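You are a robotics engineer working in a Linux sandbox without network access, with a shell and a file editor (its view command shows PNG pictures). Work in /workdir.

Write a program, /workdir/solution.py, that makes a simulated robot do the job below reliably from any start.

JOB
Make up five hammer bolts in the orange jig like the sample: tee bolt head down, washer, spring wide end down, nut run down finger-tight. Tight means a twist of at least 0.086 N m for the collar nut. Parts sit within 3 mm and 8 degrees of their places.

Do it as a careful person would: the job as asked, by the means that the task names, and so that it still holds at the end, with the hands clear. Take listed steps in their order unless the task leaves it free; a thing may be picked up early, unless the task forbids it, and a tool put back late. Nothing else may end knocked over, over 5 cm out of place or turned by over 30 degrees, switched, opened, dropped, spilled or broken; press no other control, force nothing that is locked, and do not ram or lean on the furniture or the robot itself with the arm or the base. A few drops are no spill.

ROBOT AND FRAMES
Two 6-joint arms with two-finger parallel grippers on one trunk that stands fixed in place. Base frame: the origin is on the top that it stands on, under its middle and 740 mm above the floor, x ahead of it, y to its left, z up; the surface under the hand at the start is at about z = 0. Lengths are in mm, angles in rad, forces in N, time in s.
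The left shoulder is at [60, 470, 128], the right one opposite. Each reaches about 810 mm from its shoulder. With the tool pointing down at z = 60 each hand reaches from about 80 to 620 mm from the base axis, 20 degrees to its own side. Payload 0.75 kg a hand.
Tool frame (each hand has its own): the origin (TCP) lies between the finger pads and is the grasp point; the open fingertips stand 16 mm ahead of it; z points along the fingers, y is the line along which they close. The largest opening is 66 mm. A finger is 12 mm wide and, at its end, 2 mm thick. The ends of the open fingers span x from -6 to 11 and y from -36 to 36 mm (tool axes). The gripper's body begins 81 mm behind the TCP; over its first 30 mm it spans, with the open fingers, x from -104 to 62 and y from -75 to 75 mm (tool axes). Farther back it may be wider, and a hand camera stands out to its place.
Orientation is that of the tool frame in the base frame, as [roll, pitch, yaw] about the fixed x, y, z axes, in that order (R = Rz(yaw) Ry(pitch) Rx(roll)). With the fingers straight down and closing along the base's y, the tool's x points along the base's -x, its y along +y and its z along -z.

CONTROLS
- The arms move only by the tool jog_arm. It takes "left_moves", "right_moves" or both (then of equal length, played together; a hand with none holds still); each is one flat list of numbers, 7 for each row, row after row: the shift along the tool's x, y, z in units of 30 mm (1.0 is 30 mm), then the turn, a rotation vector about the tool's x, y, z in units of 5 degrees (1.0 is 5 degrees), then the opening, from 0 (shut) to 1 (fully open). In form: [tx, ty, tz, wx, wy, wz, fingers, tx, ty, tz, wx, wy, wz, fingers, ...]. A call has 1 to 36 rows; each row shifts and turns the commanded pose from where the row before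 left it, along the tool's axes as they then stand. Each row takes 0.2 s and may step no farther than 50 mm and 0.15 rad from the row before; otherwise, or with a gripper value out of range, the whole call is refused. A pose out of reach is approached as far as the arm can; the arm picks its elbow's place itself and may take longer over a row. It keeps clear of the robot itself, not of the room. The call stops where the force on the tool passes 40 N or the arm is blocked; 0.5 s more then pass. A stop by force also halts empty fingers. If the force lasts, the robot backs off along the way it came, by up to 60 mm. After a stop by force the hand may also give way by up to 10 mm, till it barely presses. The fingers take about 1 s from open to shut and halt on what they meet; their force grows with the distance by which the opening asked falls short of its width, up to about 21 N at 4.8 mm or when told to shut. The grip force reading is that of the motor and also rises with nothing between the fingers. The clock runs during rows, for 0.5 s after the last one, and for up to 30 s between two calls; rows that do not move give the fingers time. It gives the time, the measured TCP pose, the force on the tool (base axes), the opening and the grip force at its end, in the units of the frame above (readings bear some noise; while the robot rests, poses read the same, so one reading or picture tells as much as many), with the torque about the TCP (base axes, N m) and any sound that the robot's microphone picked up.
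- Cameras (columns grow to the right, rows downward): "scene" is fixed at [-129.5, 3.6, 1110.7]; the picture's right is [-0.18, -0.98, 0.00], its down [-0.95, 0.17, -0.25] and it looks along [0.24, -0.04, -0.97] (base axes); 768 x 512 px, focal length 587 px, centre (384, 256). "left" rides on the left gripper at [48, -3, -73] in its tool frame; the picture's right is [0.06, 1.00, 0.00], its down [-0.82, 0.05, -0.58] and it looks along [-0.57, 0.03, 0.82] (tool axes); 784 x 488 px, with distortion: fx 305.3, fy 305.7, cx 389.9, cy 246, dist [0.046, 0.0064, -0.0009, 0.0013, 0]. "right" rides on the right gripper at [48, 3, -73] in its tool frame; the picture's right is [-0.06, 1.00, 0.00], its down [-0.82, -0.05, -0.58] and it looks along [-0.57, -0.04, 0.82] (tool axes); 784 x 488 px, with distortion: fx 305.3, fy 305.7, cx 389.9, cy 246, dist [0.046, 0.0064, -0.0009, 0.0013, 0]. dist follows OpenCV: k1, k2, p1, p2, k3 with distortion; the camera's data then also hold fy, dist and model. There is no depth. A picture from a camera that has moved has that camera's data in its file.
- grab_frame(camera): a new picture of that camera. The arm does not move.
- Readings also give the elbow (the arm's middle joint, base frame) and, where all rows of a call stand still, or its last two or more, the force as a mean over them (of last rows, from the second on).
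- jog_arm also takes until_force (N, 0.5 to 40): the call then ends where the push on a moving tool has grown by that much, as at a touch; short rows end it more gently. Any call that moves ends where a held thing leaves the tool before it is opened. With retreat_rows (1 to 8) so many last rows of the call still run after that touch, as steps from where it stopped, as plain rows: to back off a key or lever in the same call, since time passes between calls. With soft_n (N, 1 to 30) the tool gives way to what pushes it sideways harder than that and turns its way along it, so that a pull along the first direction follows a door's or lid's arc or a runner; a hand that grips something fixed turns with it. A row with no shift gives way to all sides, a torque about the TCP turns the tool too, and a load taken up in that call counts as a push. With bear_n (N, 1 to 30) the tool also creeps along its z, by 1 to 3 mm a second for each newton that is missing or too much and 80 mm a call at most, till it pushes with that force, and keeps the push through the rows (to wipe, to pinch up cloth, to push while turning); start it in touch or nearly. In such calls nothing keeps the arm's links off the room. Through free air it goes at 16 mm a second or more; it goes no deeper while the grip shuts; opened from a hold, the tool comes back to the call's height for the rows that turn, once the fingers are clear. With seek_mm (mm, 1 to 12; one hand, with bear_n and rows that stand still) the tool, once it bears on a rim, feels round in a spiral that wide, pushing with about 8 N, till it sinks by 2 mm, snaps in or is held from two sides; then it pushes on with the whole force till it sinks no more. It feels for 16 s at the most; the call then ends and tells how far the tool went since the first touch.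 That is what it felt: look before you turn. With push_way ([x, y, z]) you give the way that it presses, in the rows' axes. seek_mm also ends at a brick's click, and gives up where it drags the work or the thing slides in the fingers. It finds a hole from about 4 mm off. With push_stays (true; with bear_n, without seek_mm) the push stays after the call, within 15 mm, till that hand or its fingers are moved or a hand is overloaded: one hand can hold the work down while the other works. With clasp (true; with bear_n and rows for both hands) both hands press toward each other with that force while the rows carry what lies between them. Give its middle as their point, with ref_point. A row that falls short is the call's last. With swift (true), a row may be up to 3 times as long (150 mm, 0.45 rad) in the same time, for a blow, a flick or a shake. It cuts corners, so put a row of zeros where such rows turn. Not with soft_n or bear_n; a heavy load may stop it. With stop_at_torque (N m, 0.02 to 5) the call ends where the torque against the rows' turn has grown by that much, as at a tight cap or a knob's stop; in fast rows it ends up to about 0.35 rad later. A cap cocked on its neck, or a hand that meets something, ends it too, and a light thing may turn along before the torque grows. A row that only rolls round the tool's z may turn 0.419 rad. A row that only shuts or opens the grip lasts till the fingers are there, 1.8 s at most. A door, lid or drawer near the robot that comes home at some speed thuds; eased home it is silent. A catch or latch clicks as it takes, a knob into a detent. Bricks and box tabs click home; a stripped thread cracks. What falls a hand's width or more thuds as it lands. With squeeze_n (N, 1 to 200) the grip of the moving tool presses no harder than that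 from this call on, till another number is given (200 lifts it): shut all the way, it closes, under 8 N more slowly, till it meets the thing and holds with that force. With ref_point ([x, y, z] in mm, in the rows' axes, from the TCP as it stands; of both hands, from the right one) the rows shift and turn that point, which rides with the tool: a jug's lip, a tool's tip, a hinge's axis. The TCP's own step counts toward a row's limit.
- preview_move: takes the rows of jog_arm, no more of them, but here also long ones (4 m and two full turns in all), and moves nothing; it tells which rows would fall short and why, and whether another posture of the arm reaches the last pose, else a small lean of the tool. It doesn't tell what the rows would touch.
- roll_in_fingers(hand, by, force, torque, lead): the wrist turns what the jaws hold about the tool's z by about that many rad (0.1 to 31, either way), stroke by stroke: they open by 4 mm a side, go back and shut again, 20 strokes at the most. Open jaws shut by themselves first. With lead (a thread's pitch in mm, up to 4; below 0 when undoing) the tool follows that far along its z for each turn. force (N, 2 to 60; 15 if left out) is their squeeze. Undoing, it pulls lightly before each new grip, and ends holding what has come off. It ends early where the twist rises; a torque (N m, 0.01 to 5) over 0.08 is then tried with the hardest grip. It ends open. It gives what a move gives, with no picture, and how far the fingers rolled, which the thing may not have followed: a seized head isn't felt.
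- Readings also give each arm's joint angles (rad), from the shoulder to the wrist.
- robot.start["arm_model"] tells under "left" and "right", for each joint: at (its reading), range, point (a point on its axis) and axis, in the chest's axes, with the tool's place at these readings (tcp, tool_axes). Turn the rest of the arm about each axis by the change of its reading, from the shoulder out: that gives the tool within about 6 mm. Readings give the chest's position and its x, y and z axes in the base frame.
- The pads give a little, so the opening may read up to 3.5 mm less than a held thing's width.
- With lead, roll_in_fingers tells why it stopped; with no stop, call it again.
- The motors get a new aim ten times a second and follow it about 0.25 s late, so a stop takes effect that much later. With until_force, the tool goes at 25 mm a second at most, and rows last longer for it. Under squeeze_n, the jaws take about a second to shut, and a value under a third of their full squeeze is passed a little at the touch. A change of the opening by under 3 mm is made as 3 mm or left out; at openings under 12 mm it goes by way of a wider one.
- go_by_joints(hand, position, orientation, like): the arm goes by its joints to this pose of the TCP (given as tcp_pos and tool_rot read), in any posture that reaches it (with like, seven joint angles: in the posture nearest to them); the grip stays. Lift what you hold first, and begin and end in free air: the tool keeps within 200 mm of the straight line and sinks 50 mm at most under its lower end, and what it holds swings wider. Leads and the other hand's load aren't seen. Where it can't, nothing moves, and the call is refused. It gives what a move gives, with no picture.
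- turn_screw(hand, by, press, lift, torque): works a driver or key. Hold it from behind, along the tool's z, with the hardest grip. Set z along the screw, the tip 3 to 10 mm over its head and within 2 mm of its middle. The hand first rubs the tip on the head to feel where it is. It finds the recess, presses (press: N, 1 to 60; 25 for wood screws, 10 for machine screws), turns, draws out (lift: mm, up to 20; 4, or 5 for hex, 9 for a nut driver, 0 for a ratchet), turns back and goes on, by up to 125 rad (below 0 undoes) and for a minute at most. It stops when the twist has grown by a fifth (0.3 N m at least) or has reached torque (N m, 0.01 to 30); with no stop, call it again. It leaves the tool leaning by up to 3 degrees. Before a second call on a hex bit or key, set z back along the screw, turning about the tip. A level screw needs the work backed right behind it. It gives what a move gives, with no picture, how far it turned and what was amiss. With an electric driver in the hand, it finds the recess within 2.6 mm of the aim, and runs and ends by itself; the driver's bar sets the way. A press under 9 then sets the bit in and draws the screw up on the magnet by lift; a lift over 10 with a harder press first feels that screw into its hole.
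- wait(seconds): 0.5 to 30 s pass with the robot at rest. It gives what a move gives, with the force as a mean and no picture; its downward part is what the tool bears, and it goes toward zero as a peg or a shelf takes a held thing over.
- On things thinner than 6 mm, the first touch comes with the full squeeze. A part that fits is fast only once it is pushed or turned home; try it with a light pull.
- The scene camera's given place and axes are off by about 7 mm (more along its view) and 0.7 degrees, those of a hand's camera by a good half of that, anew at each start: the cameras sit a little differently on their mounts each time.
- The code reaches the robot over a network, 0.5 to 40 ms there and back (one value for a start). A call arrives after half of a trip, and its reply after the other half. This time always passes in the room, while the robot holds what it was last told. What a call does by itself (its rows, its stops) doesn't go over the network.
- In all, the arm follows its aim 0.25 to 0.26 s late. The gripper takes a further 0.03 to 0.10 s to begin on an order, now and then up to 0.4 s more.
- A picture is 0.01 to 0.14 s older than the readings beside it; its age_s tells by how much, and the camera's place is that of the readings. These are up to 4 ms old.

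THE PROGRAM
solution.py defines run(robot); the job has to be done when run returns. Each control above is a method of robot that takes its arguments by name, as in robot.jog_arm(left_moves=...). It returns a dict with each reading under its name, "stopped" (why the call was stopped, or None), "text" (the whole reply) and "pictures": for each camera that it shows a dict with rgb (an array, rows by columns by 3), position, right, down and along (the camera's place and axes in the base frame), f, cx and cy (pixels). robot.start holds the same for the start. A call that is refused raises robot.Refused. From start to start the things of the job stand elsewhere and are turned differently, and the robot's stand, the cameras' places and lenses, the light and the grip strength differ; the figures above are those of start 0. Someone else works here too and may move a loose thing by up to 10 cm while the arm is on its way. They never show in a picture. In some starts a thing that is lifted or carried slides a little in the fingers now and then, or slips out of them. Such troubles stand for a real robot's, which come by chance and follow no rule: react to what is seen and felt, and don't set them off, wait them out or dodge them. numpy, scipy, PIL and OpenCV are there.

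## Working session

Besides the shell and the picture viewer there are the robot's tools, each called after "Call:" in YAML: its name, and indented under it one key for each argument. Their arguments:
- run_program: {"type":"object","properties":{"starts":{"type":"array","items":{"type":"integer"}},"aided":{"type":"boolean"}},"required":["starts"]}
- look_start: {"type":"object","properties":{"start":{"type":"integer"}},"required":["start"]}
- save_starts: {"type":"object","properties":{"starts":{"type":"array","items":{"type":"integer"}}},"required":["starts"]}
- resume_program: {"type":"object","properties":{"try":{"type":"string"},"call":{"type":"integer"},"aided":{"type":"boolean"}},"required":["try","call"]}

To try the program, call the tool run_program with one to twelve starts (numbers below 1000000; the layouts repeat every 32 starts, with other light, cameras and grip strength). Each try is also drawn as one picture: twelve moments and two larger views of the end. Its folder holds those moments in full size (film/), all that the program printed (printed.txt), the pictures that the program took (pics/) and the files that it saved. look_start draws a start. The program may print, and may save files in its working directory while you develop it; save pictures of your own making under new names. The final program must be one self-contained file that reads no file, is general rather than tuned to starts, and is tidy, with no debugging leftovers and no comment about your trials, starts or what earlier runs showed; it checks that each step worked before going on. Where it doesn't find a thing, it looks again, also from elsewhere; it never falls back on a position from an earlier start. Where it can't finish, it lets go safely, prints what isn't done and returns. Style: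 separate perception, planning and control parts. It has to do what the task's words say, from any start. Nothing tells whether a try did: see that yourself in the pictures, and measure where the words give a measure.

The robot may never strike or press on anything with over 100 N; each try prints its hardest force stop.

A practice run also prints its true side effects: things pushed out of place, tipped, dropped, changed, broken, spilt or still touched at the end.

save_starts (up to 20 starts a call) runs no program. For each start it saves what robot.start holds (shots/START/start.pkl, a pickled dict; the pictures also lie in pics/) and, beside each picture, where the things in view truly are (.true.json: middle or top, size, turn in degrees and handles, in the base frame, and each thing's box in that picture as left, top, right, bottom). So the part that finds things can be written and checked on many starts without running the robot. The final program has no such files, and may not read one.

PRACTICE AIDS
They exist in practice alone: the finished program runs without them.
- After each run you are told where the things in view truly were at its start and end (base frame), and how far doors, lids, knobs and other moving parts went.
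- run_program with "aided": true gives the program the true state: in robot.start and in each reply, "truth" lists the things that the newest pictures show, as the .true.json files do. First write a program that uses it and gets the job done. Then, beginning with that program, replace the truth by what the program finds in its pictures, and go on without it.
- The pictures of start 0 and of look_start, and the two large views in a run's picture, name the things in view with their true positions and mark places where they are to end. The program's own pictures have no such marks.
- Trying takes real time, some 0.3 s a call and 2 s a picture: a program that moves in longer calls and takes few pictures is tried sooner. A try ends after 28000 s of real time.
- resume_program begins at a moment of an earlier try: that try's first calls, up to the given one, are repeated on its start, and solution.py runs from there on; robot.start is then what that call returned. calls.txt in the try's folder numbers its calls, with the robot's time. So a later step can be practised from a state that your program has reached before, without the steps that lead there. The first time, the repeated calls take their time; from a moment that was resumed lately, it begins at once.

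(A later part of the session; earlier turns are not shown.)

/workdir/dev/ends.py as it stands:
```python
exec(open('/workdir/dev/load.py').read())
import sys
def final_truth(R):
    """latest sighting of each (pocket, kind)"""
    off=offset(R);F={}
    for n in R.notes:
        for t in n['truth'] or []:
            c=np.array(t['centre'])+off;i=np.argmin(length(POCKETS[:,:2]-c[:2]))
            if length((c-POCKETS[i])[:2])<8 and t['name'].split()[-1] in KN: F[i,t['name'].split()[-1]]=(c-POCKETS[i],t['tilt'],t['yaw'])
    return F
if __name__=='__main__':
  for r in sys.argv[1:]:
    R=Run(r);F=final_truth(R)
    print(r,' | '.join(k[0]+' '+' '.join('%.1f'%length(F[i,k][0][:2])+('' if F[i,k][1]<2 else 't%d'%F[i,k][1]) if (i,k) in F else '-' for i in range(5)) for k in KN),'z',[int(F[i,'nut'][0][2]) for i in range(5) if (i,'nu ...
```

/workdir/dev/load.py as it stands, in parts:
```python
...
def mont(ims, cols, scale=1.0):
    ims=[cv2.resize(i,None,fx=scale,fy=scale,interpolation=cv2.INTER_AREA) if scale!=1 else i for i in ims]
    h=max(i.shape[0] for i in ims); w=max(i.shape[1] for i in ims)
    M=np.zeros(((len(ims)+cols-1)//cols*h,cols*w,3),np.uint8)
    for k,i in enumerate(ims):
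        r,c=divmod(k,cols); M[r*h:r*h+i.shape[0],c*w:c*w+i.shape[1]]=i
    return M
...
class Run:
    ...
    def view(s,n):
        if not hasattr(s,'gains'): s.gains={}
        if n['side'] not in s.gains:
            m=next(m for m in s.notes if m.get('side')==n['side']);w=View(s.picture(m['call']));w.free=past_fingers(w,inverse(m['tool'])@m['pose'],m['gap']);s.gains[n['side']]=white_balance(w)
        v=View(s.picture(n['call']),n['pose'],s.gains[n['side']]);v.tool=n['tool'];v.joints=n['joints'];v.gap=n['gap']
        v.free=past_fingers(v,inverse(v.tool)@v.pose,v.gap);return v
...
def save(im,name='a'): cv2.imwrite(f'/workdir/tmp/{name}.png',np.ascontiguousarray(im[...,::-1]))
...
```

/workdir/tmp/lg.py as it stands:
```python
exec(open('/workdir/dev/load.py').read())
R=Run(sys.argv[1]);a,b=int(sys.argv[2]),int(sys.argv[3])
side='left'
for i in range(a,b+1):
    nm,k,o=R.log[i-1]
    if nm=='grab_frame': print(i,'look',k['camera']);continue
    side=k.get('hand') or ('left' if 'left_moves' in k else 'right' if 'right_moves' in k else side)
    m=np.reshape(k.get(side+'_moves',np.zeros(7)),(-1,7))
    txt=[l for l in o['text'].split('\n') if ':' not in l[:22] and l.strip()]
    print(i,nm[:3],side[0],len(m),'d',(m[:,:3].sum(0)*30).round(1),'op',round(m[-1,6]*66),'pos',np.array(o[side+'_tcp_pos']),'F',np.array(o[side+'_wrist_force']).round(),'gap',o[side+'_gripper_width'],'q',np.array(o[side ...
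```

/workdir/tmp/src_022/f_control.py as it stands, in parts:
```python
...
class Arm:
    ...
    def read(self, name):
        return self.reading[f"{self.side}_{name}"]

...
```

Call:
run_program:
  starts: [12,15,16,17,21,24,26,27,28,29,18,20]
  aided: true

```text
start 12: the program ran to its end; ended at 2125 s after 1555 calls; force stops 0; side effects: none; picture: runs/022_start12/film.png
truly, at the start (base frame, mm): tee bolt middle [165.0, 345.0, 32.0], turned -90.0 degrees; wide washer middle [300.0, 345.0, 20.0], turned -90.0 degrees; cone spring middle [68.0, -184.0, 12.0], turned -84.0 degrees; tee bolt middle [165.0, 285.0, 32.0], turned -90.0 degrees; wide washer middle [300.0, 285.0, 20.0], turned -90.0 degrees; cone spring middle [288.0, -370.0, 12.0], turned -16.0 degrees; tee bolt middle [165.0, 225.0, 32.0], turned -90.0 degrees; wide washer middle [300.0, 225.0, 20.0], turned -90.0 degrees; cone spring middle [166.0, -297.0, 12.0], turned 22.0 degrees; tee bolt middle [225.0, 315.0, 32.0], turned -90.0 degrees; wide washer middle [360.0, 315.0, 20.0], turned -90.0 degrees; cone spring middle [293.0, -244.0, 12.0], turned 116.0 degrees; tee bolt middle [225.0, 255.0, 32.0], turned -90.0 degrees; wide washer middle [360.0, 255.0, 20.0], turned -90.0 degrees; cone spring middle [106.0, -264.0, 12.0], turned 180.0 degrees; collar nut middle [192.0, -148.0, 7.0], turned 88.0 degrees
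truly, at the end (base frame, mm): tee bolt middle [260.0, -147.0, 40.0], turned -93.0 degrees; wide washer middle [260.0, -20.0, 27.0], turned -133.0 degrees; cone spring middle [260.0, 44.0, 40.0], turned -113.0 degrees; tee bolt middle [260.0, 44.0, 40.0], turned -93.0 degrees; wide washer middle [259.0, 107.0, 27.0], turned -116.0 degrees; cone spring middle [260.0, 107.0, 40.0], turned 10.0 degrees; tee bolt middle [260.0, 108.0, 40.0], turned -93.0 degrees; wide washer middle [259.0, 44.0, 27.0], turned -102.0 degrees; tee bolt middle [260.0, -20.0, 40.0], turned -93.0 degrees; wide washer middle [260.0, -147.0, 27.0], turned -170.0 degrees; cone spring middle [260.0, -20.0, 40.0], turned 123.0 degrees; tee bolt middle [260.0, -83.0, 40.0], turned -93.0 degrees; cone spring middle [261.0, -85.0, 40.0], turned 157.0 degrees; collar nut middle [260.0, 44.0, 58.0], turned 46.0 degrees; collar nut middle [260.0, -83.0, 58.0], turned 165.0 degrees; collar nut middle [260.0, -20.0, 58.0], turned 166.0 degrees
Setback: the nut has gone from between the fingers.
All five hammer bolts are made up.
calls 1555 cpu 216 wall 1777

start 15: the program ran to its end; ended at 2026 s after 1332 calls; force stops 0; side effects: none; picture: runs/022_start15/film.png
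truly, at the start (base frame, mm): tee bolt middle [265.0, 417.0, 26.0], turned -22.0 degrees; wide washer middle [350.0, 345.0, 20.0], turned -90.0 degrees; cone spring middle [120.0, -260.0, 12.0], turned -54.0 degrees; tee bolt middle [215.0, 285.0, 32.0], turned -90.0 degrees; wide washer middle [350.0, 285.0, 20.0], turned -90.0 degrees; cone spring middle [208.0, -218.0, 12.0], turned 8.0 degrees; tee bolt middle [215.0, 225.0, 32.0], turned -90.0 degrees; wide washer middle [350.0, 225.0, 20.0], turned -90.0 degrees; cone spring middle [189.0, -315.0, 12.0], turned 61.0 degrees; tee bolt middle [275.0, 315.0, 32.0], turned -90.0 degrees; wide washer middle [410.0, 315.0, 20.0], turned -90.0 degrees; cone spring middle [395.0, -194.0, 12.0], turned 91.0 degrees; tee bolt middle [275.0, 255.0, 32.0], turned -90.0 degrees; wide washer middle [410.0, 255.0, 20.0], turned -90.0 degrees; cone spring middle [271.0, -231.0, 12.0], turned -171.0 degrees; collar nut middle [459.0, -264.0, 7.0], turned 96.0 degrees
truly, at the end (base frame, mm): tee bolt middle [310.0, 108.0, 40.0], turned -93.0 degrees; wide washer middle [310.0, -20.0, 27.0], turned -126.0 degrees; cone spring middle [310.0, -85.0, 40.0], turned -65.0 degrees; wide washer middle [309.0, 42.0, 27.0], turned -127.0 degrees; cone spring middle [310.0, -20.0, 40.0], turned -2.0 degrees; tee bolt middle [310.0, 44.0, 40.0], turned -93.0 degrees; wide washer middle [310.0, 107.0, 27.0], turned -108.0 degrees; cone spring middle [308.0, -149.0, 40.0], turned 72.0 degrees; tee bolt middle [310.0, -85.0, 40.0], turned -93.0 degrees; wide washer middle [311.0, -148.0, 27.0], turned -151.0 degrees; cone spring middle [310.0, 107.0, 40.0], turned 149.0 degrees; tee bolt middle [310.0, -148.0, 40.0], turned -93.0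 degrees; wide washer middle [310.0, -85.0, 27.0], turned -125.0 degrees; cone spring middle [309.0, 43.0, 40.0], turned -151.0 degrees; collar nut middle [310.0, 44.0, 58.0], turned 165.0 degrees; collar nut middle [310.0, -85.0, 58.0], turned 170.0 degrees
All five hammer bolts are made up.
calls 1332 cpu 190 wall 1650

start 16: the program ran to its end; ended at 2029 s after 1433 calls; force stops 0; side effects: none; picture: runs/022_start16/film.png
truly, at the start (base frame, mm): tee bolt middle [215.0, 345.0, 32.0], turned -90.0 degrees; wide washer middle [350.0, 345.0, 20.0], turned -90.0 degrees; cone spring middle [134.0, -180.0, 12.0], turned -112.0 degrees; tee bolt middle [215.0, 285.0, 32.0], turned -90.0 degrees; wide washer middle [350.0, 285.0, 20.0], turned -90.0 degrees; cone spring middle [156.0, -331.0, 12.0], turned -16.0 degrees; tee bolt middle [148.0, 111.0, 26.0], turned 38.0 degrees; wide washer middle [350.0, 225.0, 20.0], turned -90.0 degrees; cone spring middle [98.0, -297.0, 12.0], turned 25.0 degrees; tee bolt middle [275.0, 315.0, 32.0], turned -90.0 degrees; wide washer middle [410.0, 315.0, 20.0], turned -90.0 degrees; cone spring middle [247.0, -221.0, 12.0], turned 137.0 degrees; tee bolt middle [275.0, 255.0, 32.0], turned -90.0 degrees; wide washer middle [410.0, 255.0, 20.0], turned -90.0 degrees; cone spring middle [232.0, -280.0, 12.0], turned 163.0 degrees; collar nut middle [449.0, -164.0, 7.0], turned 89.0 degrees
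truly, at the end (base frame, mm): tee bolt middle [310.0, 108.0, 40.0], turned -93.0 degrees; wide washer middle [311.0, -19.0, 27.0], turned -116.0 degrees; cone spring middle [310.0, 108.0, 40.0], turned -106.0 degrees; tee bolt middle [310.0, 43.0, 40.0], turned -92.0 degrees; wide washer middle [310.0, 108.0, 27.0], turned -128.0 degrees; cone spring middle [310.0, -147.0, 40.0], turned -30.0 degrees; tee bolt middle [310.0, -147.0, 40.0], turned 87.0 degrees; wide washer middle [310.0, 43.0, 27.0], turned -127.0 degrees; cone spring middle [310.0, -21.0, 40.0], turned -10.0 degrees; wide washer middle [310.0, -85.0, 27.0], turned -154.0 degrees; cone spring middle [311.0, 44.0, 40.0], turned 133.0 degrees; tee bolt middle [310.0, -84.0, 40.0], turned -93.0 degrees; wide washer middle [310.0, -147.0, 27.0], turned -178.0 degrees; cone spring middle [311.0, -85.0, 40.0], turned 163.0 degrees; collar nut middle [310.0, -84.0, 58.0], turned 46.0 degrees; collar nut middle [310.0, 108.0, 58.0], turned -133.0 degrees
All five hammer bolts are made up.
calls 1433 cpu 190 wall 1679

start 17: the program ran to its end; ended at 1000 s after 506 calls; force stops 0; side effects: none; picture: runs/022_start17/film.png
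truly, at the start (base frame, mm): tee bolt middle [215.0, 345.0, 32.0], turned -90.0 degrees; wide washer middle [350.0, 345.0, 20.0], turned -90.0 degrees; cone spring middle [198.0, -192.0, 12.0], turned -113.0 degrees; tee bolt middle [215.0, 285.0, 32.0], turned -90.0 degrees; wide washer middle [350.0, 285.0, 20.0], turned -90.0 degrees; cone spring middle [104.0, -230.0, 12.0], turned -45.0 degrees; tee bolt middle [215.0, 113.0, 26.0], turned 102.0 degrees; wide washer middle [350.0, 225.0, 20.0], turned -90.0 degrees; cone spring middle [330.0, -428.0, 12.0], turned 69.0 degrees; tee bolt middle [68.0, 302.0, 26.0], turned -125.0 degrees; wide washer middle [410.0, 315.0, 20.0], turned -90.0 degrees; cone spring middle [267.0, -254.0, 12.0], turned 135.0 degrees; tee bolt middle [275.0, 255.0, 32.0], turned -90.0 degrees; wide washer middle [410.0, 255.0, 20.0], turned -90.0 degrees; cone spring middle [408.0, -223.0, 12.0], turned 152.0 degrees; collar nut middle [421.0, -147.0, 7.0], turned 57.0 degrees
truly, at the end (base frame, mm): tee bolt middle [311.0, -20.0, 40.0], turned 90.0 degrees; wide washer middle [311.0, -20.0, 27.0], turned -146.0 degrees; cone spring middle [198.0, -192.0, 12.0], turned -113.0 degrees; tee bolt middle [310.0, 109.0, 40.0], turned -91.0 degrees; wide washer middle [309.0, 108.0, 27.0], turned -101.0 degrees; cone spring middle [104.0, -230.0, 12.0], turned -45.0 degrees; tee bolt middle [310.0, 43.0, 40.0], turned 89.0 degrees; wide washer middle [310.0, 44.0, 27.0], turned -98.0 degrees; cone spring middle [330.0, -428.0, 12.0], turned 69.0 degrees; tee bolt middle [310.0, -148.0, 40.0], turned -88.0 degrees; wide washer middle [310.0, -83.0, 27.0], turned 52.0 degrees; cone spring middle [267.0, -254.0, 12.0], turned 135.0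 degrees; tee bolt middle [310.0, -84.0, 40.0], turned -92.0 degrees; wide washer middle [106.0, 105.0, 2.0], turned -82.0 degrees; cone spring middle [408.0, -223.0, 12.0], turned 152.0 degrees; collar nut middle [421.0, -147.0, 7.0], turned 57.0 degrees
Setback: the bolt has gone from between the fingers.
Setback: the washer has gone from between the fingers.
Setback: the fingers did not close on the washer.
Setback: the right arm finds no clear way.
Setback: the right arm finds no clear way.
Setback: the right arm finds no clear way.
Setback: the right arm finds no clear way.
Giving up: dev: too many setbacks.
Not done: pocket 1 lacks its washer, spring, nut.
Not done: pocket 2 lacks its spring, nut.
Not done: pocket 3 lacks its spring, nut.
Not done: pocket 4 lacks its spring, nut.
Not done: pocket 5 lacks its spring, nut.
calls 506 cpu 220 wall 1294

start 21: the program ran to its end; ended at 1512 s after 893 calls; force stops 1, the hardest at 40 N; side effects: none; picture: runs/022_start21/film.png
truly, at the start (base frame, mm): tee bolt middle [215.0, 445.0, 32.0], turned -90.0 degrees; wide washer middle [350.0, 445.0, 20.0], turned -90.0 degrees; cone spring middle [193.0, -49.0, 12.0], turned -124.0 degrees; tee bolt middle [215.0, 385.0, 32.0], turned -90.0 degrees; wide washer middle [350.0, 385.0, 20.0], turned -90.0 degrees; cone spring middle [248.0, -119.0, 12.0], turned -50.0 degrees; tee bolt middle [215.0, 325.0, 32.0], turned -90.0 degrees; wide washer middle [350.0, 325.0, 20.0], turned -90.0 degrees; cone spring middle [165.0, -285.0, 12.0], turned 61.0 degrees; tee bolt middle [275.0, 415.0, 32.0], turned -90.0 degrees; wide washer middle [410.0, 415.0, 20.0], turned -90.0 degrees; cone spring middle [144.0, -133.0, 12.0], turned 115.0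 degrees; tee bolt middle [275.0, 355.0, 32.0], turned -90.0 degrees; wide washer middle [410.0, 355.0, 20.0], turned -90.0 degrees; cone spring middle [267.0, -219.0, 12.0], turned -159.0 degrees; collar nut middle [378.0, -94.0, 7.0], turned 79.0 degrees
truly, at the end (base frame, mm): tee bolt middle [310.0, -47.0, 40.0], turned -91.0 degrees; wide washer middle [310.0, -48.0, 27.0], turned -144.0 degrees; cone spring middle [193.0, -49.0, 12.0], turned -124.0 degrees; tee bolt middle [309.0, 16.0, 40.0], turned -89.0 degrees; wide washer middle [309.0, 144.0, 27.0], turned -131.0 degrees; cone spring middle [248.0, -119.0, 12.0], turned -50.0 degrees; tee bolt middle [309.0, 145.0, 40.0], turned -90.0 degrees; wide washer middle [310.0, 208.0, 27.0], turned -131.0 degrees; cone spring middle [310.0, -49.0, 40.0], turned 57.0 degrees; tee bolt middle [310.0, 208.0, 40.0], turned -90.0 degrees; wide washer middle [310.0, 16.0, 27.0], turned -164.0 degrees; cone spring middle [144.0, -133.0, 12.0], turned 115.0 degrees; tee bolt middle [310.0, 80.0, 40.0], turned -90.0 degrees; wide washer middle [311.0, 81.0, 27.0], turned -123.0 degrees; cone spring middle [310.0, 15.0, 40.0], turned -135.0 degrees; collar nut middle [378.0, -94.0, 7.0], turned 79.0 degrees
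Setback: the hand does not get down to a spring.
Setback: the hand does not get down to a spring.
Setback: the hand does not get down to a spring.
Setback: the hand does not get down to a spring.
Setback: the hand does not get down to a spring.
Setback: the hand does not get down to a spring.
Setback: the hand does not get down to a spring.
Giving up: dev: too many setbacks.
Not done: pocket 1 lacks its nut.
Not done: pocket 2 lacks its nut.
Not done: pocket 3 lacks its spring, nut.
Not done: pocket 4 lacks its spring, nut.
Not done: pocket 5 lacks its spring, nut.
calls 893 cpu 415 wall 1723

start 24: the program ran to its end; ended at 756 s after 388 calls; force stops 0; side effects: none; picture: runs/022_start24/film.png
truly, at the start (base frame, mm): tee bolt middle [215.0, 445.0, 32.0], turned -90.0 degrees; wide washer middle [350.0, 445.0, 20.0], turned -90.0 degrees; cone spring middle [329.0, -224.0, 12.0], turned -91.0 degrees; tee bolt middle [215.0, 385.0, 32.0], turned -90.0 degrees; wide washer middle [350.0, 385.0, 20.0], turned -90.0 degrees; cone spring middle [114.0, -127.0, 12.0], turned -46.0 degrees; tee bolt middle [100.0, 219.0, 26.0], turned 34.0 degrees; wide washer middle [350.0, 325.0, 20.0], turned -90.0 degrees; cone spring middle [167.0, -291.0, 12.0], turned 53.0 degrees; tee bolt middle [275.0, 415.0, 32.0], turned -90.0 degrees; wide washer middle [410.0, 415.0, 20.0], turned -90.0 degrees; cone spring middle [218.0, -151.0, 12.0], turned 92.0 degrees; tee bolt middle [275.0, 355.0, 32.0], turned -90.0 degrees; wide washer middle [410.0, 355.0, 20.0], turned -90.0 degrees; cone spring middle [241.0, -274.0, 12.0], turned 155.0 degrees; collar nut middle [444.0, -101.0, 7.0], turned 83.0 degrees
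truly, at the end (base frame, mm): tee bolt middle [310.0, 80.0, 40.0], turned -90.0 degrees; wide washer middle [350.0, 445.0, 20.0], turned -90.0 degrees; cone spring middle [329.0, -224.0, 12.0], turned -91.0 degrees; tee bolt middle [309.0, 144.0, 40.0], turned -90.0 degrees; wide washer middle [350.0, 385.0, 20.0], turned -90.0 degrees; cone spring middle [114.0, -127.0, 12.0], turned -46.0 degrees; tee bolt middle [46.0, 199.0, 12.0], turned -163.0 degrees; wide washer middle [350.0, 325.0, 20.0], turned -90.0 degrees; cone spring middle [167.0, -291.0, 12.0], turned 53.0 degrees; tee bolt middle [309.0, 208.0, 40.0], turned -90.0 degrees; wide washer middle [410.0, 415.0, 20.0], turned -90.0 degrees; cone spring middle [218.0, -151.0, 12.0], turned 92.0 degrees; tee bolt middle [310.0, 16.0, 40.0], turned -91.0 degrees; wide washer middle [410.0, 355.0, 20.0], turned -90.0 degrees; cone spring middle [241.0, -274.0, 12.0], turned 155.0 degrees; collar nut middle [444.0, -101.0, 7.0], turned 83.0 degrees
Setback: a bolt slipped out of the fingers.
Setback: a bolt is not where it was seen.
Setback: no bolt is in sight and in reach.
Setback: a bolt is not where it was seen.
Setback: a bolt is not where it was seen.
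Setback: no bolt is in sight and in reach.
Setback: a bolt is not where it was seen.
Giving up: dev: too many setbacks.
Not done: pocket 1 lacks its bolt, washer, spring, nut.
Not done: pocket 2 lacks its washer, spring, nut.
Not done: pocket 3 lacks its washer, spring, nut.
Not done: pocket 4 lacks its washer, spring, nut.
Not done: pocket 5 lacks its washer, spring, nut.
calls 388 cpu 269 wall 1312

start 26: the program ran to its end; ended at 2102 s after 1570 calls; force stops 0; side effects: none; picture: runs/022_start26/film.png
truly, at the start (base frame, mm): tee bolt middle [30.0, 323.0, 26.0], turned 52.0 degrees; wide washer middle [350.0, 345.0, 20.0], turned -90.0 degrees; cone spring middle [156.0, -186.0, 12.0], turned -126.0 degrees; tee bolt middle [215.0, 285.0, 32.0], turned -90.0 degrees; wide washer middle [350.0, 285.0, 20.0], turned -90.0 degrees; cone spring middle [129.0, -296.0, 12.0], turned 5.0 degrees; tee bolt middle [215.0, 225.0, 32.0], turned -90.0 degrees; wide washer middle [350.0, 225.0, 20.0], turned -90.0 degrees; cone spring middle [191.0, -287.0, 12.0], turned 65.0 degrees; tee bolt middle [275.0, 315.0, 32.0], turned -90.0 degrees; wide washer middle [410.0, 315.0, 20.0], turned -90.0 degrees; cone spring middle [233.0, -214.0, 12.0], turned 98.0 degrees; tee bolt middle [170.0, 81.0, 26.0], turned -126.0 degrees; wide washer middle [410.0, 255.0, 20.0], turned -90.0 degrees; cone spring middle [285.0, -346.0, 12.0], turned 162.0 degrees; collar nut middle [454.0, -250.0, 7.0], turned 110.0 degrees
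truly, at the end (base frame, mm): tee bolt middle [310.0, -147.0, 40.0], turned 87.0 degrees; wide washer middle [310.0, -148.0, 27.0], turned -101.0 degrees; cone spring middle [311.0, 44.0, 40.0], turned -107.0 degrees; tee bolt middle [310.0, 44.0, 40.0], turned -93.0 degrees; wide washer middle [310.0, 44.0, 27.0], turned -105.0 degrees; cone spring middle [310.0, 108.0, 40.0], turned -63.0 degrees; tee bolt middle [310.0, 109.0, 40.0], turned -93.0 degrees; wide washer middle [310.0, -20.0, 27.0], turned -151.0 degrees; cone spring middle [310.0, -148.0, 40.0], turned 77.0 degrees; tee bolt middle [310.0, -19.0, 40.0], turned -93.0 degrees; wide washer middle [310.0, 108.0, 27.0], turned -119.0 degrees; cone spring middle [310.0, -84.0, 40.0], turned 101.0 degrees; tee bolt middle [310.0, -84.0, 40.0], turned 87.0 degrees; wide washer middle [310.0, -84.0, 27.0], turned -128.0 degrees; cone spring middle [310.0, -21.0, 40.0], turned -173.0 degrees; collar nut middle [310.0, 44.0, 58.0], turned 165.0 degrees
Setback: a bolt is not where it was seen.
All five hammer bolts are made up.
calls 1570 cpu 245 wall 1853

start 27: the program ran to its end; ended at 2252 s after 2144 calls; force stops 0; side effects: none; picture: runs/022_start27/film.png
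truly, at the start (base frame, mm): tee bolt middle [47.0, 302.0, 26.0], turned -116.0 degrees; wide washer middle [350.0, 345.0, 20.0], turned -90.0 degrees; cone spring middle [234.0, -208.0, 12.0], turned -108.0 degrees; tee bolt middle [215.0, 285.0, 32.0], turned -90.0 degrees; wide washer middle [350.0, 285.0, 20.0], turned -90.0 degrees; cone spring middle [127.0, -205.0, 12.0], turned 3.0 degrees; tee bolt middle [117.0, 153.0, 26.0], turned -165.0 degrees; wide washer middle [350.0, 225.0, 20.0], turned -90.0 degrees; cone spring middle [375.0, -373.0, 12.0], turned 65.0 degrees; tee bolt middle [275.0, 315.0, 32.0], turned -90.0 degrees; wide washer middle [410.0, 315.0, 20.0], turned -90.0 degrees; cone spring middle [188.0, -280.0, 12.0], turned 135.0 degrees; tee bolt middle [275.0, 255.0, 32.0], turned -90.0 degrees; wide washer middle [410.0, 255.0, 20.0], turned -90.0 degrees; cone spring middle [249.0, -395.0, 12.0], turned 157.0 degrees; collar nut middle [405.0, -187.0, 7.0], turned 62.0 degrees
truly, at the end (base frame, mm): tee bolt middle [310.0, -147.0, 40.0], turned -93.0 degrees; wide washer middle [310.0, -147.0, 27.0], turned 140.0 degrees; cone spring middle [310.0, -147.0, 40.0], turned -96.0 degrees; tee bolt middle [310.0, -84.0, 40.0], turned 87.0 degrees; wide washer middle [309.0, 107.0, 27.0], turned -99.0 degrees; cone spring middle [310.0, -20.0, 40.0], turned -21.0 degrees; tee bolt middle [310.0, -20.0, 40.0], turned 87.0 degrees; wide washer middle [309.0, 43.0, 27.0], turned -112.0 degrees; cone spring middle [310.0, 43.0, 40.0], turned 119.0 degrees; tee bolt middle [310.0, 108.0, 40.0], turned -93.0 degrees; wide washer middle [309.0, -20.0, 27.0], turned -155.0 degrees; cone spring middle [310.0, -84.0, 40.0], turned 147.0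 degrees; tee bolt middle [310.0, 44.0, 40.0], turned -93.0 degrees; wide washer middle [310.0, -84.0, 27.0], turned -176.0 degrees; cone spring middle [309.0, 108.0, 40.0], turned -145.0 degrees; collar nut middle [310.0, -147.0, 58.0], turned 45.0 degrees
Setback: a bolt is not where it was seen.
Setback: the left arm finds no clear way.
Setback: no washer is in sight and in reach.
All five hammer bolts are made up.
calls 2144 cpu 335 wall 2092

start 28: the program ran to its end; ended at 2010 s after 1536 calls; force stops 0; side effects: none; picture: runs/022_start28/film.png
truly, at the start (base frame, mm): tee bolt middle [142.0, 295.0, 26.0], turned 141.0 degrees; wide washer middle [350.0, 345.0, 20.0], turned -90.0 degrees; cone spring middle [222.0, -212.0, 12.0], turned -102.0 degrees; tee bolt middle [215.0, 285.0, 32.0], turned -90.0 degrees; wide washer middle [350.0, 285.0, 20.0], turned -90.0 degrees; cone spring middle [203.0, -283.0, 12.0], turned -46.0 degrees; tee bolt middle [218.0, 127.0, 26.0], turned -101.0 degrees; wide washer middle [350.0, 225.0, 20.0], turned -90.0 degrees; cone spring middle [121.0, -270.0, 12.0], turned 80.0 degrees; tee bolt middle [275.0, 315.0, 32.0], turned -90.0 degrees; wide washer middle [410.0, 315.0, 20.0], turned -90.0 degrees; cone spring middle [156.0, -191.0, 12.0], turned 95.0 degrees; tee bolt middle [275.0, 255.0, 32.0], turned -90.0 degrees; wide washer middle [410.0, 255.0, 20.0], turned -90.0 degrees; cone spring middle [281.0, -351.0, 12.0], turned -138.0 degrees; collar nut middle [383.0, -227.0, 7.0], turned 64.0 degrees
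truly, at the end (base frame, mm): tee bolt middle [310.0, 108.0, 40.0], turned 87.0 degrees; wide washer middle [310.0, -21.0, 27.0], turned -136.0 degrees; cone spring middle [310.0, -22.0, 40.0], turned -117.0 degrees; tee bolt middle [310.0, 44.0, 40.0], turned -93.0 degrees; wide washer middle [309.0, 107.0, 27.0], turned -134.0 degrees; cone spring middle [311.0, 44.0, 40.0], turned -40.0 degrees; tee bolt middle [310.0, -20.0, 40.0], turned -93.0 degrees; wide washer middle [310.0, 44.0, 27.0], turned -106.0 degrees; cone spring middle [309.0, -149.0, 40.0], turned 63.0 degrees; tee bolt middle [310.0, -148.0, 40.0], turned -93.0 degrees; wide washer middle [310.0, -85.0, 27.0], turned -119.0 degrees; cone spring middle [309.0, -85.0, 40.0], turned 88.0 degrees; tee bolt middle [310.0, -84.0, 40.0], turned -93.0 degrees; wide washer middle [309.0, -149.0, 27.0], turned -106.0 degrees; cone spring middle [309.0, 108.0, 40.0], turned -111.0 degrees; collar nut middle [310.0, -20.0, 58.0], turned 105.0 degrees
All five hammer bolts are made up.
calls 1536 cpu 197 wall 1673

start 29: the program ran to its end; ended at 2072 s after 1454 calls; force stops 0; side effects: none; picture: runs/022_start29/film.png
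truly, at the start (base frame, mm): tee bolt middle [145.0, 289.0, 26.0], turned -171.0 degrees; wide washer middle [350.0, 345.0, 20.0], turned -90.0 degrees; cone spring middle [139.0, -206.0, 12.0], turned -109.0 degrees; tee bolt middle [215.0, 285.0, 32.0], turned -90.0 degrees; wide washer middle [350.0, 285.0, 20.0], turned -90.0 degrees; cone spring middle [198.0, -315.0, 12.0], turned -1.0 degrees; tee bolt middle [215.0, 225.0, 32.0], turned -90.0 degrees; wide washer middle [350.0, 225.0, 20.0], turned -90.0 degrees; cone spring middle [207.0, -412.0, 12.0], turned 13.0 degrees; tee bolt middle [275.0, 315.0, 32.0], turned -90.0 degrees; wide washer middle [410.0, 315.0, 20.0], turned -90.0 degrees; cone spring middle [396.0, -178.0, 12.0], turned 95.0 degrees; tee bolt middle [275.0, 255.0, 32.0], turned -90.0 degrees; wide washer middle [410.0, 255.0, 20.0], turned -90.0 degrees; cone spring middle [254.0, -350.0, 12.0], turned -144.0 degrees; collar nut middle [249.0, -206.0, 7.0], turned 90.0 degrees
truly, at the end (base frame, mm): tee bolt middle [310.0, 108.0, 40.0], turned -93.0 degrees; wide washer middle [310.0, -21.0, 27.0], turned -133.0 degrees; cone spring middle [310.0, -20.0, 40.0], turned -133.0 degrees; tee bolt middle [310.0, -20.0, 40.0], turned -93.0 degrees; wide washer middle [311.0, 108.0, 27.0], turned -128.0 degrees; cone spring middle [310.0, -149.0, 40.0], turned 4.0 degrees; tee bolt middle [310.0, 44.0, 40.0], turned -93.0 degrees; wide washer middle [310.0, 44.0, 27.0], turned -125.0 degrees; cone spring middle [310.0, -84.0, 40.0], turned 58.0 degrees; tee bolt middle [310.0, -148.0, 40.0], turned -93.0 degrees; wide washer middle [311.0, -83.0, 27.0], turned -129.0 degrees; cone spring middle [311.0, 107.0, 40.0], turned 167.0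 degrees; tee bolt middle [310.0, -84.0, 40.0], turned -93.0 degrees; wide washer middle [310.0, -148.0, 27.0], turned 50.0 degrees; cone spring middle [310.0, 43.0, 40.0], turned -114.0 degrees; collar nut middle [310.0, -84.0, 58.0], turned 106.0 degrees
Setback: the fingers did not close on the washer.
All five hammer bolts are made up.
calls 1454 cpu 243 wall 1808

start 18: the program ran to its end; ended at 2170 s after 1715 calls; force stops 0; side effects: none; picture: runs/022_start18/film.png
truly, at the start (base frame, mm): tee bolt middle [165.0, 345.0, 32.0], turned -90.0 degrees; wide washer middle [300.0, 345.0, 20.0], turned -90.0 degrees; cone spring middle [32.0, -226.0, 12.0], turned -55.0 degrees; tee bolt middle [165.0, 285.0, 32.0], turned -90.0 degrees; wide washer middle [300.0, 285.0, 20.0], turned -90.0 degrees; cone spring middle [144.0, -299.0, 12.0], turned -31.0 degrees; tee bolt middle [204.0, 140.0, 26.0], turned -142.0 degrees; wide washer middle [300.0, 225.0, 20.0], turned -90.0 degrees; cone spring middle [52.0, -336.0, 12.0], turned 50.0 degrees; tee bolt middle [64.0, 257.0, 26.0], turned 118.0 degrees; wide washer middle [360.0, 315.0, 20.0], turned -90.0 degrees; cone spring middle [116.0, -229.0, 12.0], turned 129.0 degrees; tee bolt middle [225.0, 255.0, 32.0], turned -90.0 degrees; wide washer middle [360.0, 255.0, 20.0], turned -90.0 degrees; collar nut middle [283.0, -225.0, 7.0], turned 108.0 degrees; collar nut middle [285.0, -317.0, 7.0], turned 138.0 degrees
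truly, at the end (base frame, mm): tee bolt middle [260.0, -148.0, 40.0], turned -93.0 degrees; wide washer middle [260.0, -148.0, 27.0], turned -134.0 degrees; cone spring middle [260.0, -148.0, 40.0], turned -90.0 degrees; tee bolt middle [260.0, 108.0, 40.0], turned -93.0 degrees; wide washer middle [260.0, 108.0, 27.0], turned -129.0 degrees; cone spring middle [260.0, 107.0, 40.0], turned -87.0 degrees; tee bolt middle [260.0, -19.0, 40.0], turned -93.0 degrees; wide washer middle [260.0, 43.0, 27.0], turned -111.0 degrees; cone spring middle [261.0, -85.0, 40.0], turned 20.0 degrees; tee bolt middle [260.0, 44.0, 40.0], turned 87.0 degrees; wide washer middle [260.0, -84.0, 27.0], turned 173.0 degrees; cone spring middle [260.0, 44.0, 40.0], turned 82.0 degrees; tee bolt middle [260.0, -83.0, 40.0], turned -93.0 degrees; wide washer middle [261.0, -19.0, 27.0], turned -131.0 degrees; cone spring middle [260.0, -19.0, 40.0], turned -173.0 degrees; collar nut middle [260.0, 108.0, 58.0], turned 162.0 degrees
Setback: a bolt is not where it was seen.
Setback: the spring does not come over its place.
All five hammer bolts are made up.
calls 1715 cpu 232 wall 1848

start 20: the program ran to its end; ended at 2246 s after 1364 calls; force stops 0; side effects: none; picture: runs/022_start20/film.png
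truly, at the start (base frame, mm): wide washer middle [350.0, 345.0, 20.0], turned -90.0 degrees; wide washer middle [350.0, 285.0, 20.0], turned -90.0 degrees; cone spring middle [234.0, -208.0, 12.0], turned -33.0 degrees; tee bolt middle [85.0, 191.0, 26.0], turned -9.0 degrees; wide washer middle [350.0, 225.0, 20.0], turned -90.0 degrees; cone spring middle [187.0, -391.0, 12.0], turned 64.0 degrees; tee bolt middle [275.0, 315.0, 32.0], turned -90.0 degrees; wide washer middle [410.0, 315.0, 20.0], turned -90.0 degrees; cone spring middle [253.0, -276.0, 12.0], turned 88.0 degrees; tee bolt middle [275.0, 255.0, 32.0], turned -90.0 degrees; wide washer middle [410.0, 255.0, 20.0], turned -90.0 degrees; cone spring middle [361.0, -341.0, 12.0], turned 165.0 degrees; collar nut middle [414.0, -182.0, 7.0], turned -73.0 degrees; collar nut middle [437.0, -234.0, 7.0], turned 101.0 degrees; collar nut middle [435.0, -283.0, 7.0], turned 11.0 degrees; collar nut middle [587.0, -152.0, 7.0], turned -19.0 degrees
truly, at the end (base frame, mm): tee bolt middle [310.0, 44.0, 40.0], turned -93.0 degrees; wide washer middle [309.0, 44.0, 27.0], turned -119.0 degrees; cone spring middle [310.0, 44.0, 40.0], turned -105.0 degrees; tee bolt middle [310.0, -19.0, 40.0], turned -93.0 degrees; wide washer middle [310.0, 108.0, 27.0], turned -125.0 degrees; cone spring middle [311.0, -147.0, 40.0], turned -19.0 degrees; tee bolt middle [310.0, 109.0, 40.0], turned 87.0 degrees; wide washer middle [311.0, -147.0, 27.0], turned 103.0 degrees; cone spring middle [309.0, -19.0, 40.0], turned 89.0 degrees; tee bolt middle [310.0, -147.0, 40.0], turned 87.0 degrees; wide washer middle [310.0, -19.0, 27.0], turned -127.0 degrees; cone spring middle [311.0, -84.0, 40.0], turned 95.0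 degrees; tee bolt middle [310.0, -84.0, 40.0], turned -93.0 degrees; wide washer middle [310.0, -84.0, 27.0], turned -109.0 degrees; cone spring middle [310.0, 108.0, 40.0], turned -113.0 degrees; collar nut middle [310.0, -19.0, 58.0], turned -76.0 degrees
Setback: the bolt does not go down.
Setback: the nut has gone from between the fingers.
All five hammer bolts are made up.
calls 1364 cpu 250 wall 1817
```

```bash
cd /workdir; python3 dev/ends.py 022_start{12,15,16,26,27,28,29,18,20}; tail -42 runs/022_start17/notes.txt | cut -c1-150
```

```text
022_start12 b 1.0 1.0 0.0 0.0 0.0 | w 1.0 0.0 0.0 1.0 1.4 | s 0.0 1.4 0.0 0.0 1.0 | n - 1.0 - 0.0 - z [58, 58]
022_start15 b 0.0 1.0 0.0 0.0 0.0 | w 1.0 1.0 0.0 2.2 1.0 | s 2.2 1.0 0.0 1.4 1.0 | n - - - 0.0 - z [58]
022_start16 b 1.0 0.0 1.0 1.0 0.0 | w 1.0 1.0 1.4 1.0 0.0 | s 1.0 1.4 1.0 1.0 0.0 | n - 0.0 - - - z [58]
022_start26 b 1.0 0.0 1.0 0.0 1.0 | w 0.0 0.0 0.0 0.0 0.0 | s 0.0 0.0 1.0 1.0 0.0 | n - - - 0.0 - z [58]
022_start27 b 1.0 0.0 0.0 0.0 0.0 | w 1.0 0.0 1.0 1.4 1.4 | s 1.0 0.0 0.0 1.0 1.0 | n 1.0 0.0 - - 0.0 z [58, 58, 58]
022_start28 b 0.0 0.0 0.0 0.0 0.0 | w 1.4 1.0 1.0 0.0 1.4 | s 1.4 1.4 2.0 1.0 1.0 | n - - 0.0 - - z [58]
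022_start29 b 0.0 0.0 0.0 0.0 0.0 | w 0.0 1.4 1.0 0.0 1.0 | s 1.0 0.0 0.0 1.0 1.4 | n - 0.0 - - - z [58]
022_start18 b 0.0 1.0 1.0 0.0 0.0 | w 0.0 0.0 1.4 1.0 0.0 | s 0.0 1.4 1.0 0.0 1.0 | n - - - 0.0 0.0 z [58, 58]
022_start20 b 1.0 0.0 1.0 0.0 1.0 | w 1.4 0.0 1.0 1.0 0.0 | s 1.4 1.0 1.4 0.0 0.0 | n - - 1.0 - - z [58]
361 down [-0.6 0.6 -1.4]
363 seated 0.74 [0.3 0.2 24.6]
364 DIRECT washer left [39.4 364.7 20.2] 2 0.00
367 loose washer 0.89 [0.4 0.3 -0.2] 17.80 0.60
371 low 0.80 [0.1 0.1 0.0] [-0.0 0.0 -0.1]
376 held 0.84 [-0.0 0.1 -0.2 -0.4 0.1 -0.7]
378 entry [-0.5 0.2 1.3]
380 down [-0.1 0.9 -1.4]
382 seated 0.71 [0.8 0.5 24.6]
383 DIRECT washer left [99.3 334.7 20.0] 1 16.00
386 loose washer 0.88 [0.5 0.3 -0.1] 17.89 0.32
390 low 0.89 [0.4 -0.1 -0.1] [-0.4 0.3 -0.1]
396 held 0.81 [-0.0 0.0 -0.2 0.1 -1.0 0.7]
403 entry [0.3 -0.0 0.4]
408 down [-0.9 1.0 -2.2]
410 seated 0.66 [-0.4 0.7 24.6]
411 RELAY washer left [99.3 274.9 20.6] [-178.4 24.1 16.6] 0.00
415 loose washer 0.86 [0.4 0.0 -0.7] 17.91 0.08
422 low 0.81 [0.1 0.1 0.0] [-0.2 0.3 0.5]
428 held 0.89 [-0.2 0.2 0.1 0.0 -0.6 0.4]
433 loose washer 0.91 [0.1 -0.9 -4.8] -0.69 0.24
433 DIRECT washer right [-180.6 24.2 1.4] 0 0.00
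438 loose washer 0.88 [-0.8 -0.3 0.6] -0.07 0.17
445 low 0.00 [0.0 0.0 0.0] [-0.2 0.2 -0.7]
445 PRINT Setback: the washer has gone from between the fingers.
485 SURVEY n0.76 n0.76 n0.76 n0.74 n0.74 w0.71 s0.59 s0.58 s0.55 s0.44 s0.40 n0.30 s0.26 n0.26 n0.25/115 n0.25/115 n0.21 s0.24/99
485 DIRECT washer right [-194.2 121.6 2.0] 0 8.00
491 loose washer 0.85 [-1.4 -0.7 -0.0] -0.11 0.21
494 low 0.72 [-0.0 -0.2 0.0] [-0.1 0.1 -0.4]
495 !! stopped in row 2 (right hand): the held thing left the tool; the commanded pose is now the measured one
495 PRINT Setback: the fingers did not close on the washer.
498 PRINT Setback: the right arm finds no clear way.
500 PRINT Setback: the right arm finds no clear way.
502 PRINT Setback: the right arm finds no clear way.
504 PRINT Setback: the right arm finds no clear way.
506 PRINT Giving up: dev: too many setbacks.
506 PRINT Not done: pocket 1 lacks its washer, spring, nut.
506 PRINT Not done: pocket 2 lacks its spring, nut.
506 PRINT Not done: pocket 3 lacks its spring, nut.
506 PRINT Not done: pocket 4 lacks its spring, nut.
506 PRINT Not done: pocket 5 lacks its spring, nut.
506 PRINT calls 506 cpu 220 wall 1294
```

```bash
cd /workdir && grep -n -B4 -m3 "does not get down" runs/022_start21/notes.txt | cut -c1-200; grep -E "DIRECT spring|RELAY spring|!!" runs/022_start21/notes.txt | cut -c1-220
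```

```text
87-515 DIRECT spring right [-166.4 -217.9 11.8] 2 16.00
88-518 loose spring 0.54 [2.8 6.4 0.1] -0.48 1.18
89-518 DIRECT spring right [-163.6 -211.5 11.8] 2 16.00
90-521 loose spring 0.56 [-1.6 -0.4 0.1] -0.60 2.04
91:528 PRINT Setback: the hand does not get down to a spring.
92-567 SURVEY n0.60 n0.59 n0.57 n0.56 s0.54 n0.54 s0.47 s0.39 b0.35 n0.32 n0.27 n0.26 n0.29/110 n0.24 n0.24/111 n0.24/110 n0.20/180 b0.20/90
93-567 DIRECT spring right [-164.3 -215.0 11.4] 2 16.00
94-572 loose spring 0.60 [0.8 2.8 0.6] -0.43 1.41
95:579 PRINT Setback: the hand does not get down to a spring.
96-619 SURVEY n0.71 n0.62 n0.58 n0.56 s0.55 n0.55 s0.48 s0.41 b0.32 b0.32 n0.37/180 s0.30 s0.33/100 s0.28 w0.26 s0.26 s0.25 n0.29/179 b0.23 s0.26/100 n0.22 n0.20
97-619 DIRECT spring right [-165.7 -216.2 11.9] 2 16.00
98-624 loose spring 0.48 [2.3 2.7 -0.0] -0.37 1.02
99:631 PRINT Setback: the hand does not get down to a spring.
448 DIRECT spring right [-145.1 -370.4 11.9] 0 0.00
464 !! stopped in row 3 (right hand): the force on the tool passed its limit at 40 N (the readings are from after the stop); the commanded pose is now the measured one
481 DIRECT spring right [-41.5 -300.5 11.7] 1 0.00
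515 DIRECT spring right [-166.4 -217.9 11.8] 2 16.00
518 DIRECT spring right [-163.6 -211.5 11.8] 2 16.00
567 DIRECT spring right [-164.3 -215.0 11.4] 2 16.00
619 DIRECT spring right [-165.7 -216.2 11.9] 2 16.00
671 DIRECT spring right [-166.4 -217.0 12.0] 2 16.00
722 DIRECT spring right [-164.9 -216.1 11.4] 2 16.00
776 DIRECT spring right [-164.6 -215.4 11.1] 2 16.00
828 DIRECT spring right [-164.2 -214.5 11.0] 2 16.00
881 DIRECT spring right [-166.8 -216.4 12.0] 2 16.00
```

```bash
cd /workdir && python3 tmp/lg.py 022_start21 519 530; python3 tmp/lg.py 022_start21 458 468;  python3 tmp/lg.py 022_start17 492 500; sed -n '/^448 /,/^481 /p' runs/022_start21/notes.txt | cut -c1-120
```

```text
519 go_ r 1 d [0. 0. 0.] op 0 pos [ 142.3 -138.2   90.7] F [2. 3. 0.] gap 65.9 q  
520 jog r 17 d [-6.5 -3.1  2.2] op 66 pos [ 145.3 -132.5   91.1] F [-1. -1. -2.] gap 65.9 q  
521 look right
522 jog r 11 d [19.7 -0.7 68. ] op 46 pos [ 145.6 -131.4   22. ] F [1. 4. 1.] gap 46.0 q  
523 jog r 3 d [1.6 0.2 4.4] op 46 pos [ 145.7 -130.7   20.7] F [-1. -5.  8.] gap 46.0 q  
524 jog r 3 d [0.5 0.3 0.8] op 46 pos [ 145.8 -130.8   20.7] F [ 1. -4. 13.] gap 46.0 q  
525 jog r 3 d [0.4 0.2 0.9] op 46 pos [ 145.5 -130.5   20.8] F [ 0. -8.  9.] gap 46.0 q  
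526 jog r 3 d [0.5 0.2 0.9] op 46 pos [ 145.7 -130.6   20.7] F [-2. -9. 12.] gap 46.4 q  
527 jog r 3 d [0.6 0.3 0.9] op 46 pos [ 145.8 -130.6   20.7] F [ -2. -12.  15.] gap 46.4 q  
528 jog r 3 d [0.7 0.5 0.8] op 46 pos [ 145.8 -130.7   20.6] F [  1. -10.  20.] gap 46.4 q  
529 jog r 10 d [-23.9   0.2 -69.9] op 46 pos [ 144.2 -132.    84.1] F [-1. -1. -3.] gap 46.0 q  
530 go_ r 1 d [0. 0. 0.] op 0 pos [ 144.  -131.2   84.2] F [-2. -5.  1.] gap 46.0 q  
458 jog r 3 d [1.  0.  0.7] op 46 pos [ 167.6 -281.8   17. ] F [-4. -2. 23.] gap 46.0 q  
459 jog r 3 d [0.9 0.  0.7] op 46 pos [ 167.5 -281.8   17. ] F [-2. -7. 22.] gap 46.0 q  
460 jog r 3 d [0.9 0.  0.7] op 46 pos [ 167.6 -281.8   17. ] F [-5. -4. 25.] gap 45.6 q  
461 look right
462 jog r 3 d [ 0.7 -0.   0.8] op 46 pos [ 167.5 -281.8   17. ] F [-2. -3. 32.] gap 46.0 q  
463 jog r 3 d [ 0.6 -0.   0.2] op 46 pos [ 167.6 -281.8   17. ] F [-4. -5. 29.] gap 46.0 q  
464 jog r 3 d [ 0.6 -0.   0.2] op 46 pos [ 167.5 -281.8   17.1] F [-2. -3.  8.] gap 46.0 q  stopped in row 3 (right hand): the force on the tool passed 
465 jog r 2 d [0. 0. 0.] op 0 pos [ 167.1 -281.7   17. ] F [-2. -2.  1.] gap 30.4 q  
466 jog r 11 d [ -2.    2.6 -79.1] op 0 pos [ 166.4 -282.6   93.9] F [ 0. -1. -3.] gap 30.4 q  
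467 go_ r 1 d [0. 0. 0.] op 0 pos [ 165.9 -283.6   92.5] F [-0.  2.  4.] gap 30.4 q  
468 jog r 20 d [-275.5  -11.7   -8.9] op 0 pos [309.9 -51.5  87.2] F [ -6. -10.  -4.] gap 30.4 q  
492 jog r 11 d [10.9 -3.7 72.3] op 52 pos [109.1 104.4  25.4] F [ 2.  4. -1.] gap 52.0 q  
493 jog r 3 d [ 0.5 -0.2  3.5] op 52 pos [109.3 105.9  22.9] F [ 0.  6. -1.] gap 52.0 q  
494 look right
495 jog r 2 d [0. 0. 0.] op 0 pos [109.5 106.3  25.4] F [-0. -2.  0.] gap 0.0 q  stopped in row 2 (right hand): the held thing left the tool;
496 jog r 2 d [0. 0. 0.] op 16 pos [109.4 106.3  25.4] F [0. 4. 0.] gap 16.0 q  
497 jog r 11 d [-13.8   5.6 -73.5] op 16 pos [108.9 105.6  98.8] F [-0. -3. -2.] gap 16.0 q  
498 go_ r 1 d [0. 0. 0.] op 0 pos [108.9 105.8  98.9] F [ 2. 11.  2.] gap 16.0 q  
499 jog r 6 d [ -3.4   1.4 -19.8] op 66 pos [108.5 105.4 120. ] F [-0.  1. -1.] gap 65.6 q  
500 go_ r 1 d [0. 0. 0.] op 0 pos [108.7 105.9 120.2] F [ 1. 12.  4.] gap 65.6 q  
448 DIRECT spring right [-145.1 -370.4 11.9] 0 0.00
453 loose spring 0.70 [5.2 4.0 -0.1] -0.65 1.73
461 low 0.49 [0.0 0.1 -0.2] [-0.7 -1.6 -2.7]
464 !! stopped in row 3 (right hand): the force on the tool passed its limit at 40 N (the readings are from after the st
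469 held 0.53 [-0.1 -0.1 -0.2 0.2 -0.6 0.8]
476 entry [0.4 -0.4 -1.9]
478 down [0.1 0.4 0.5]
480 seated 0.51 [0.9 -1.1 28.6]
481 DIRECT spring right [-41.5 -300.5 11.7] 1 0.00
```

```bash
cd /workdir && cat > tmp/g1.py <<'EOF'
exec(open('/workdir/dev/load.py').read())
ims=[]
for r,calls in (('022_start21',(521,461)),('022_start17',(491,494))):
    R=Run(r)
    for c in calls:
        n=min(R.notes,key=lambda n:abs(n['call']-c));ims.append(R.view(n).rgb)
save(mont(ims,2,.8))
EOF
python3 tmp/g1.py
```

```text
(no output)
```

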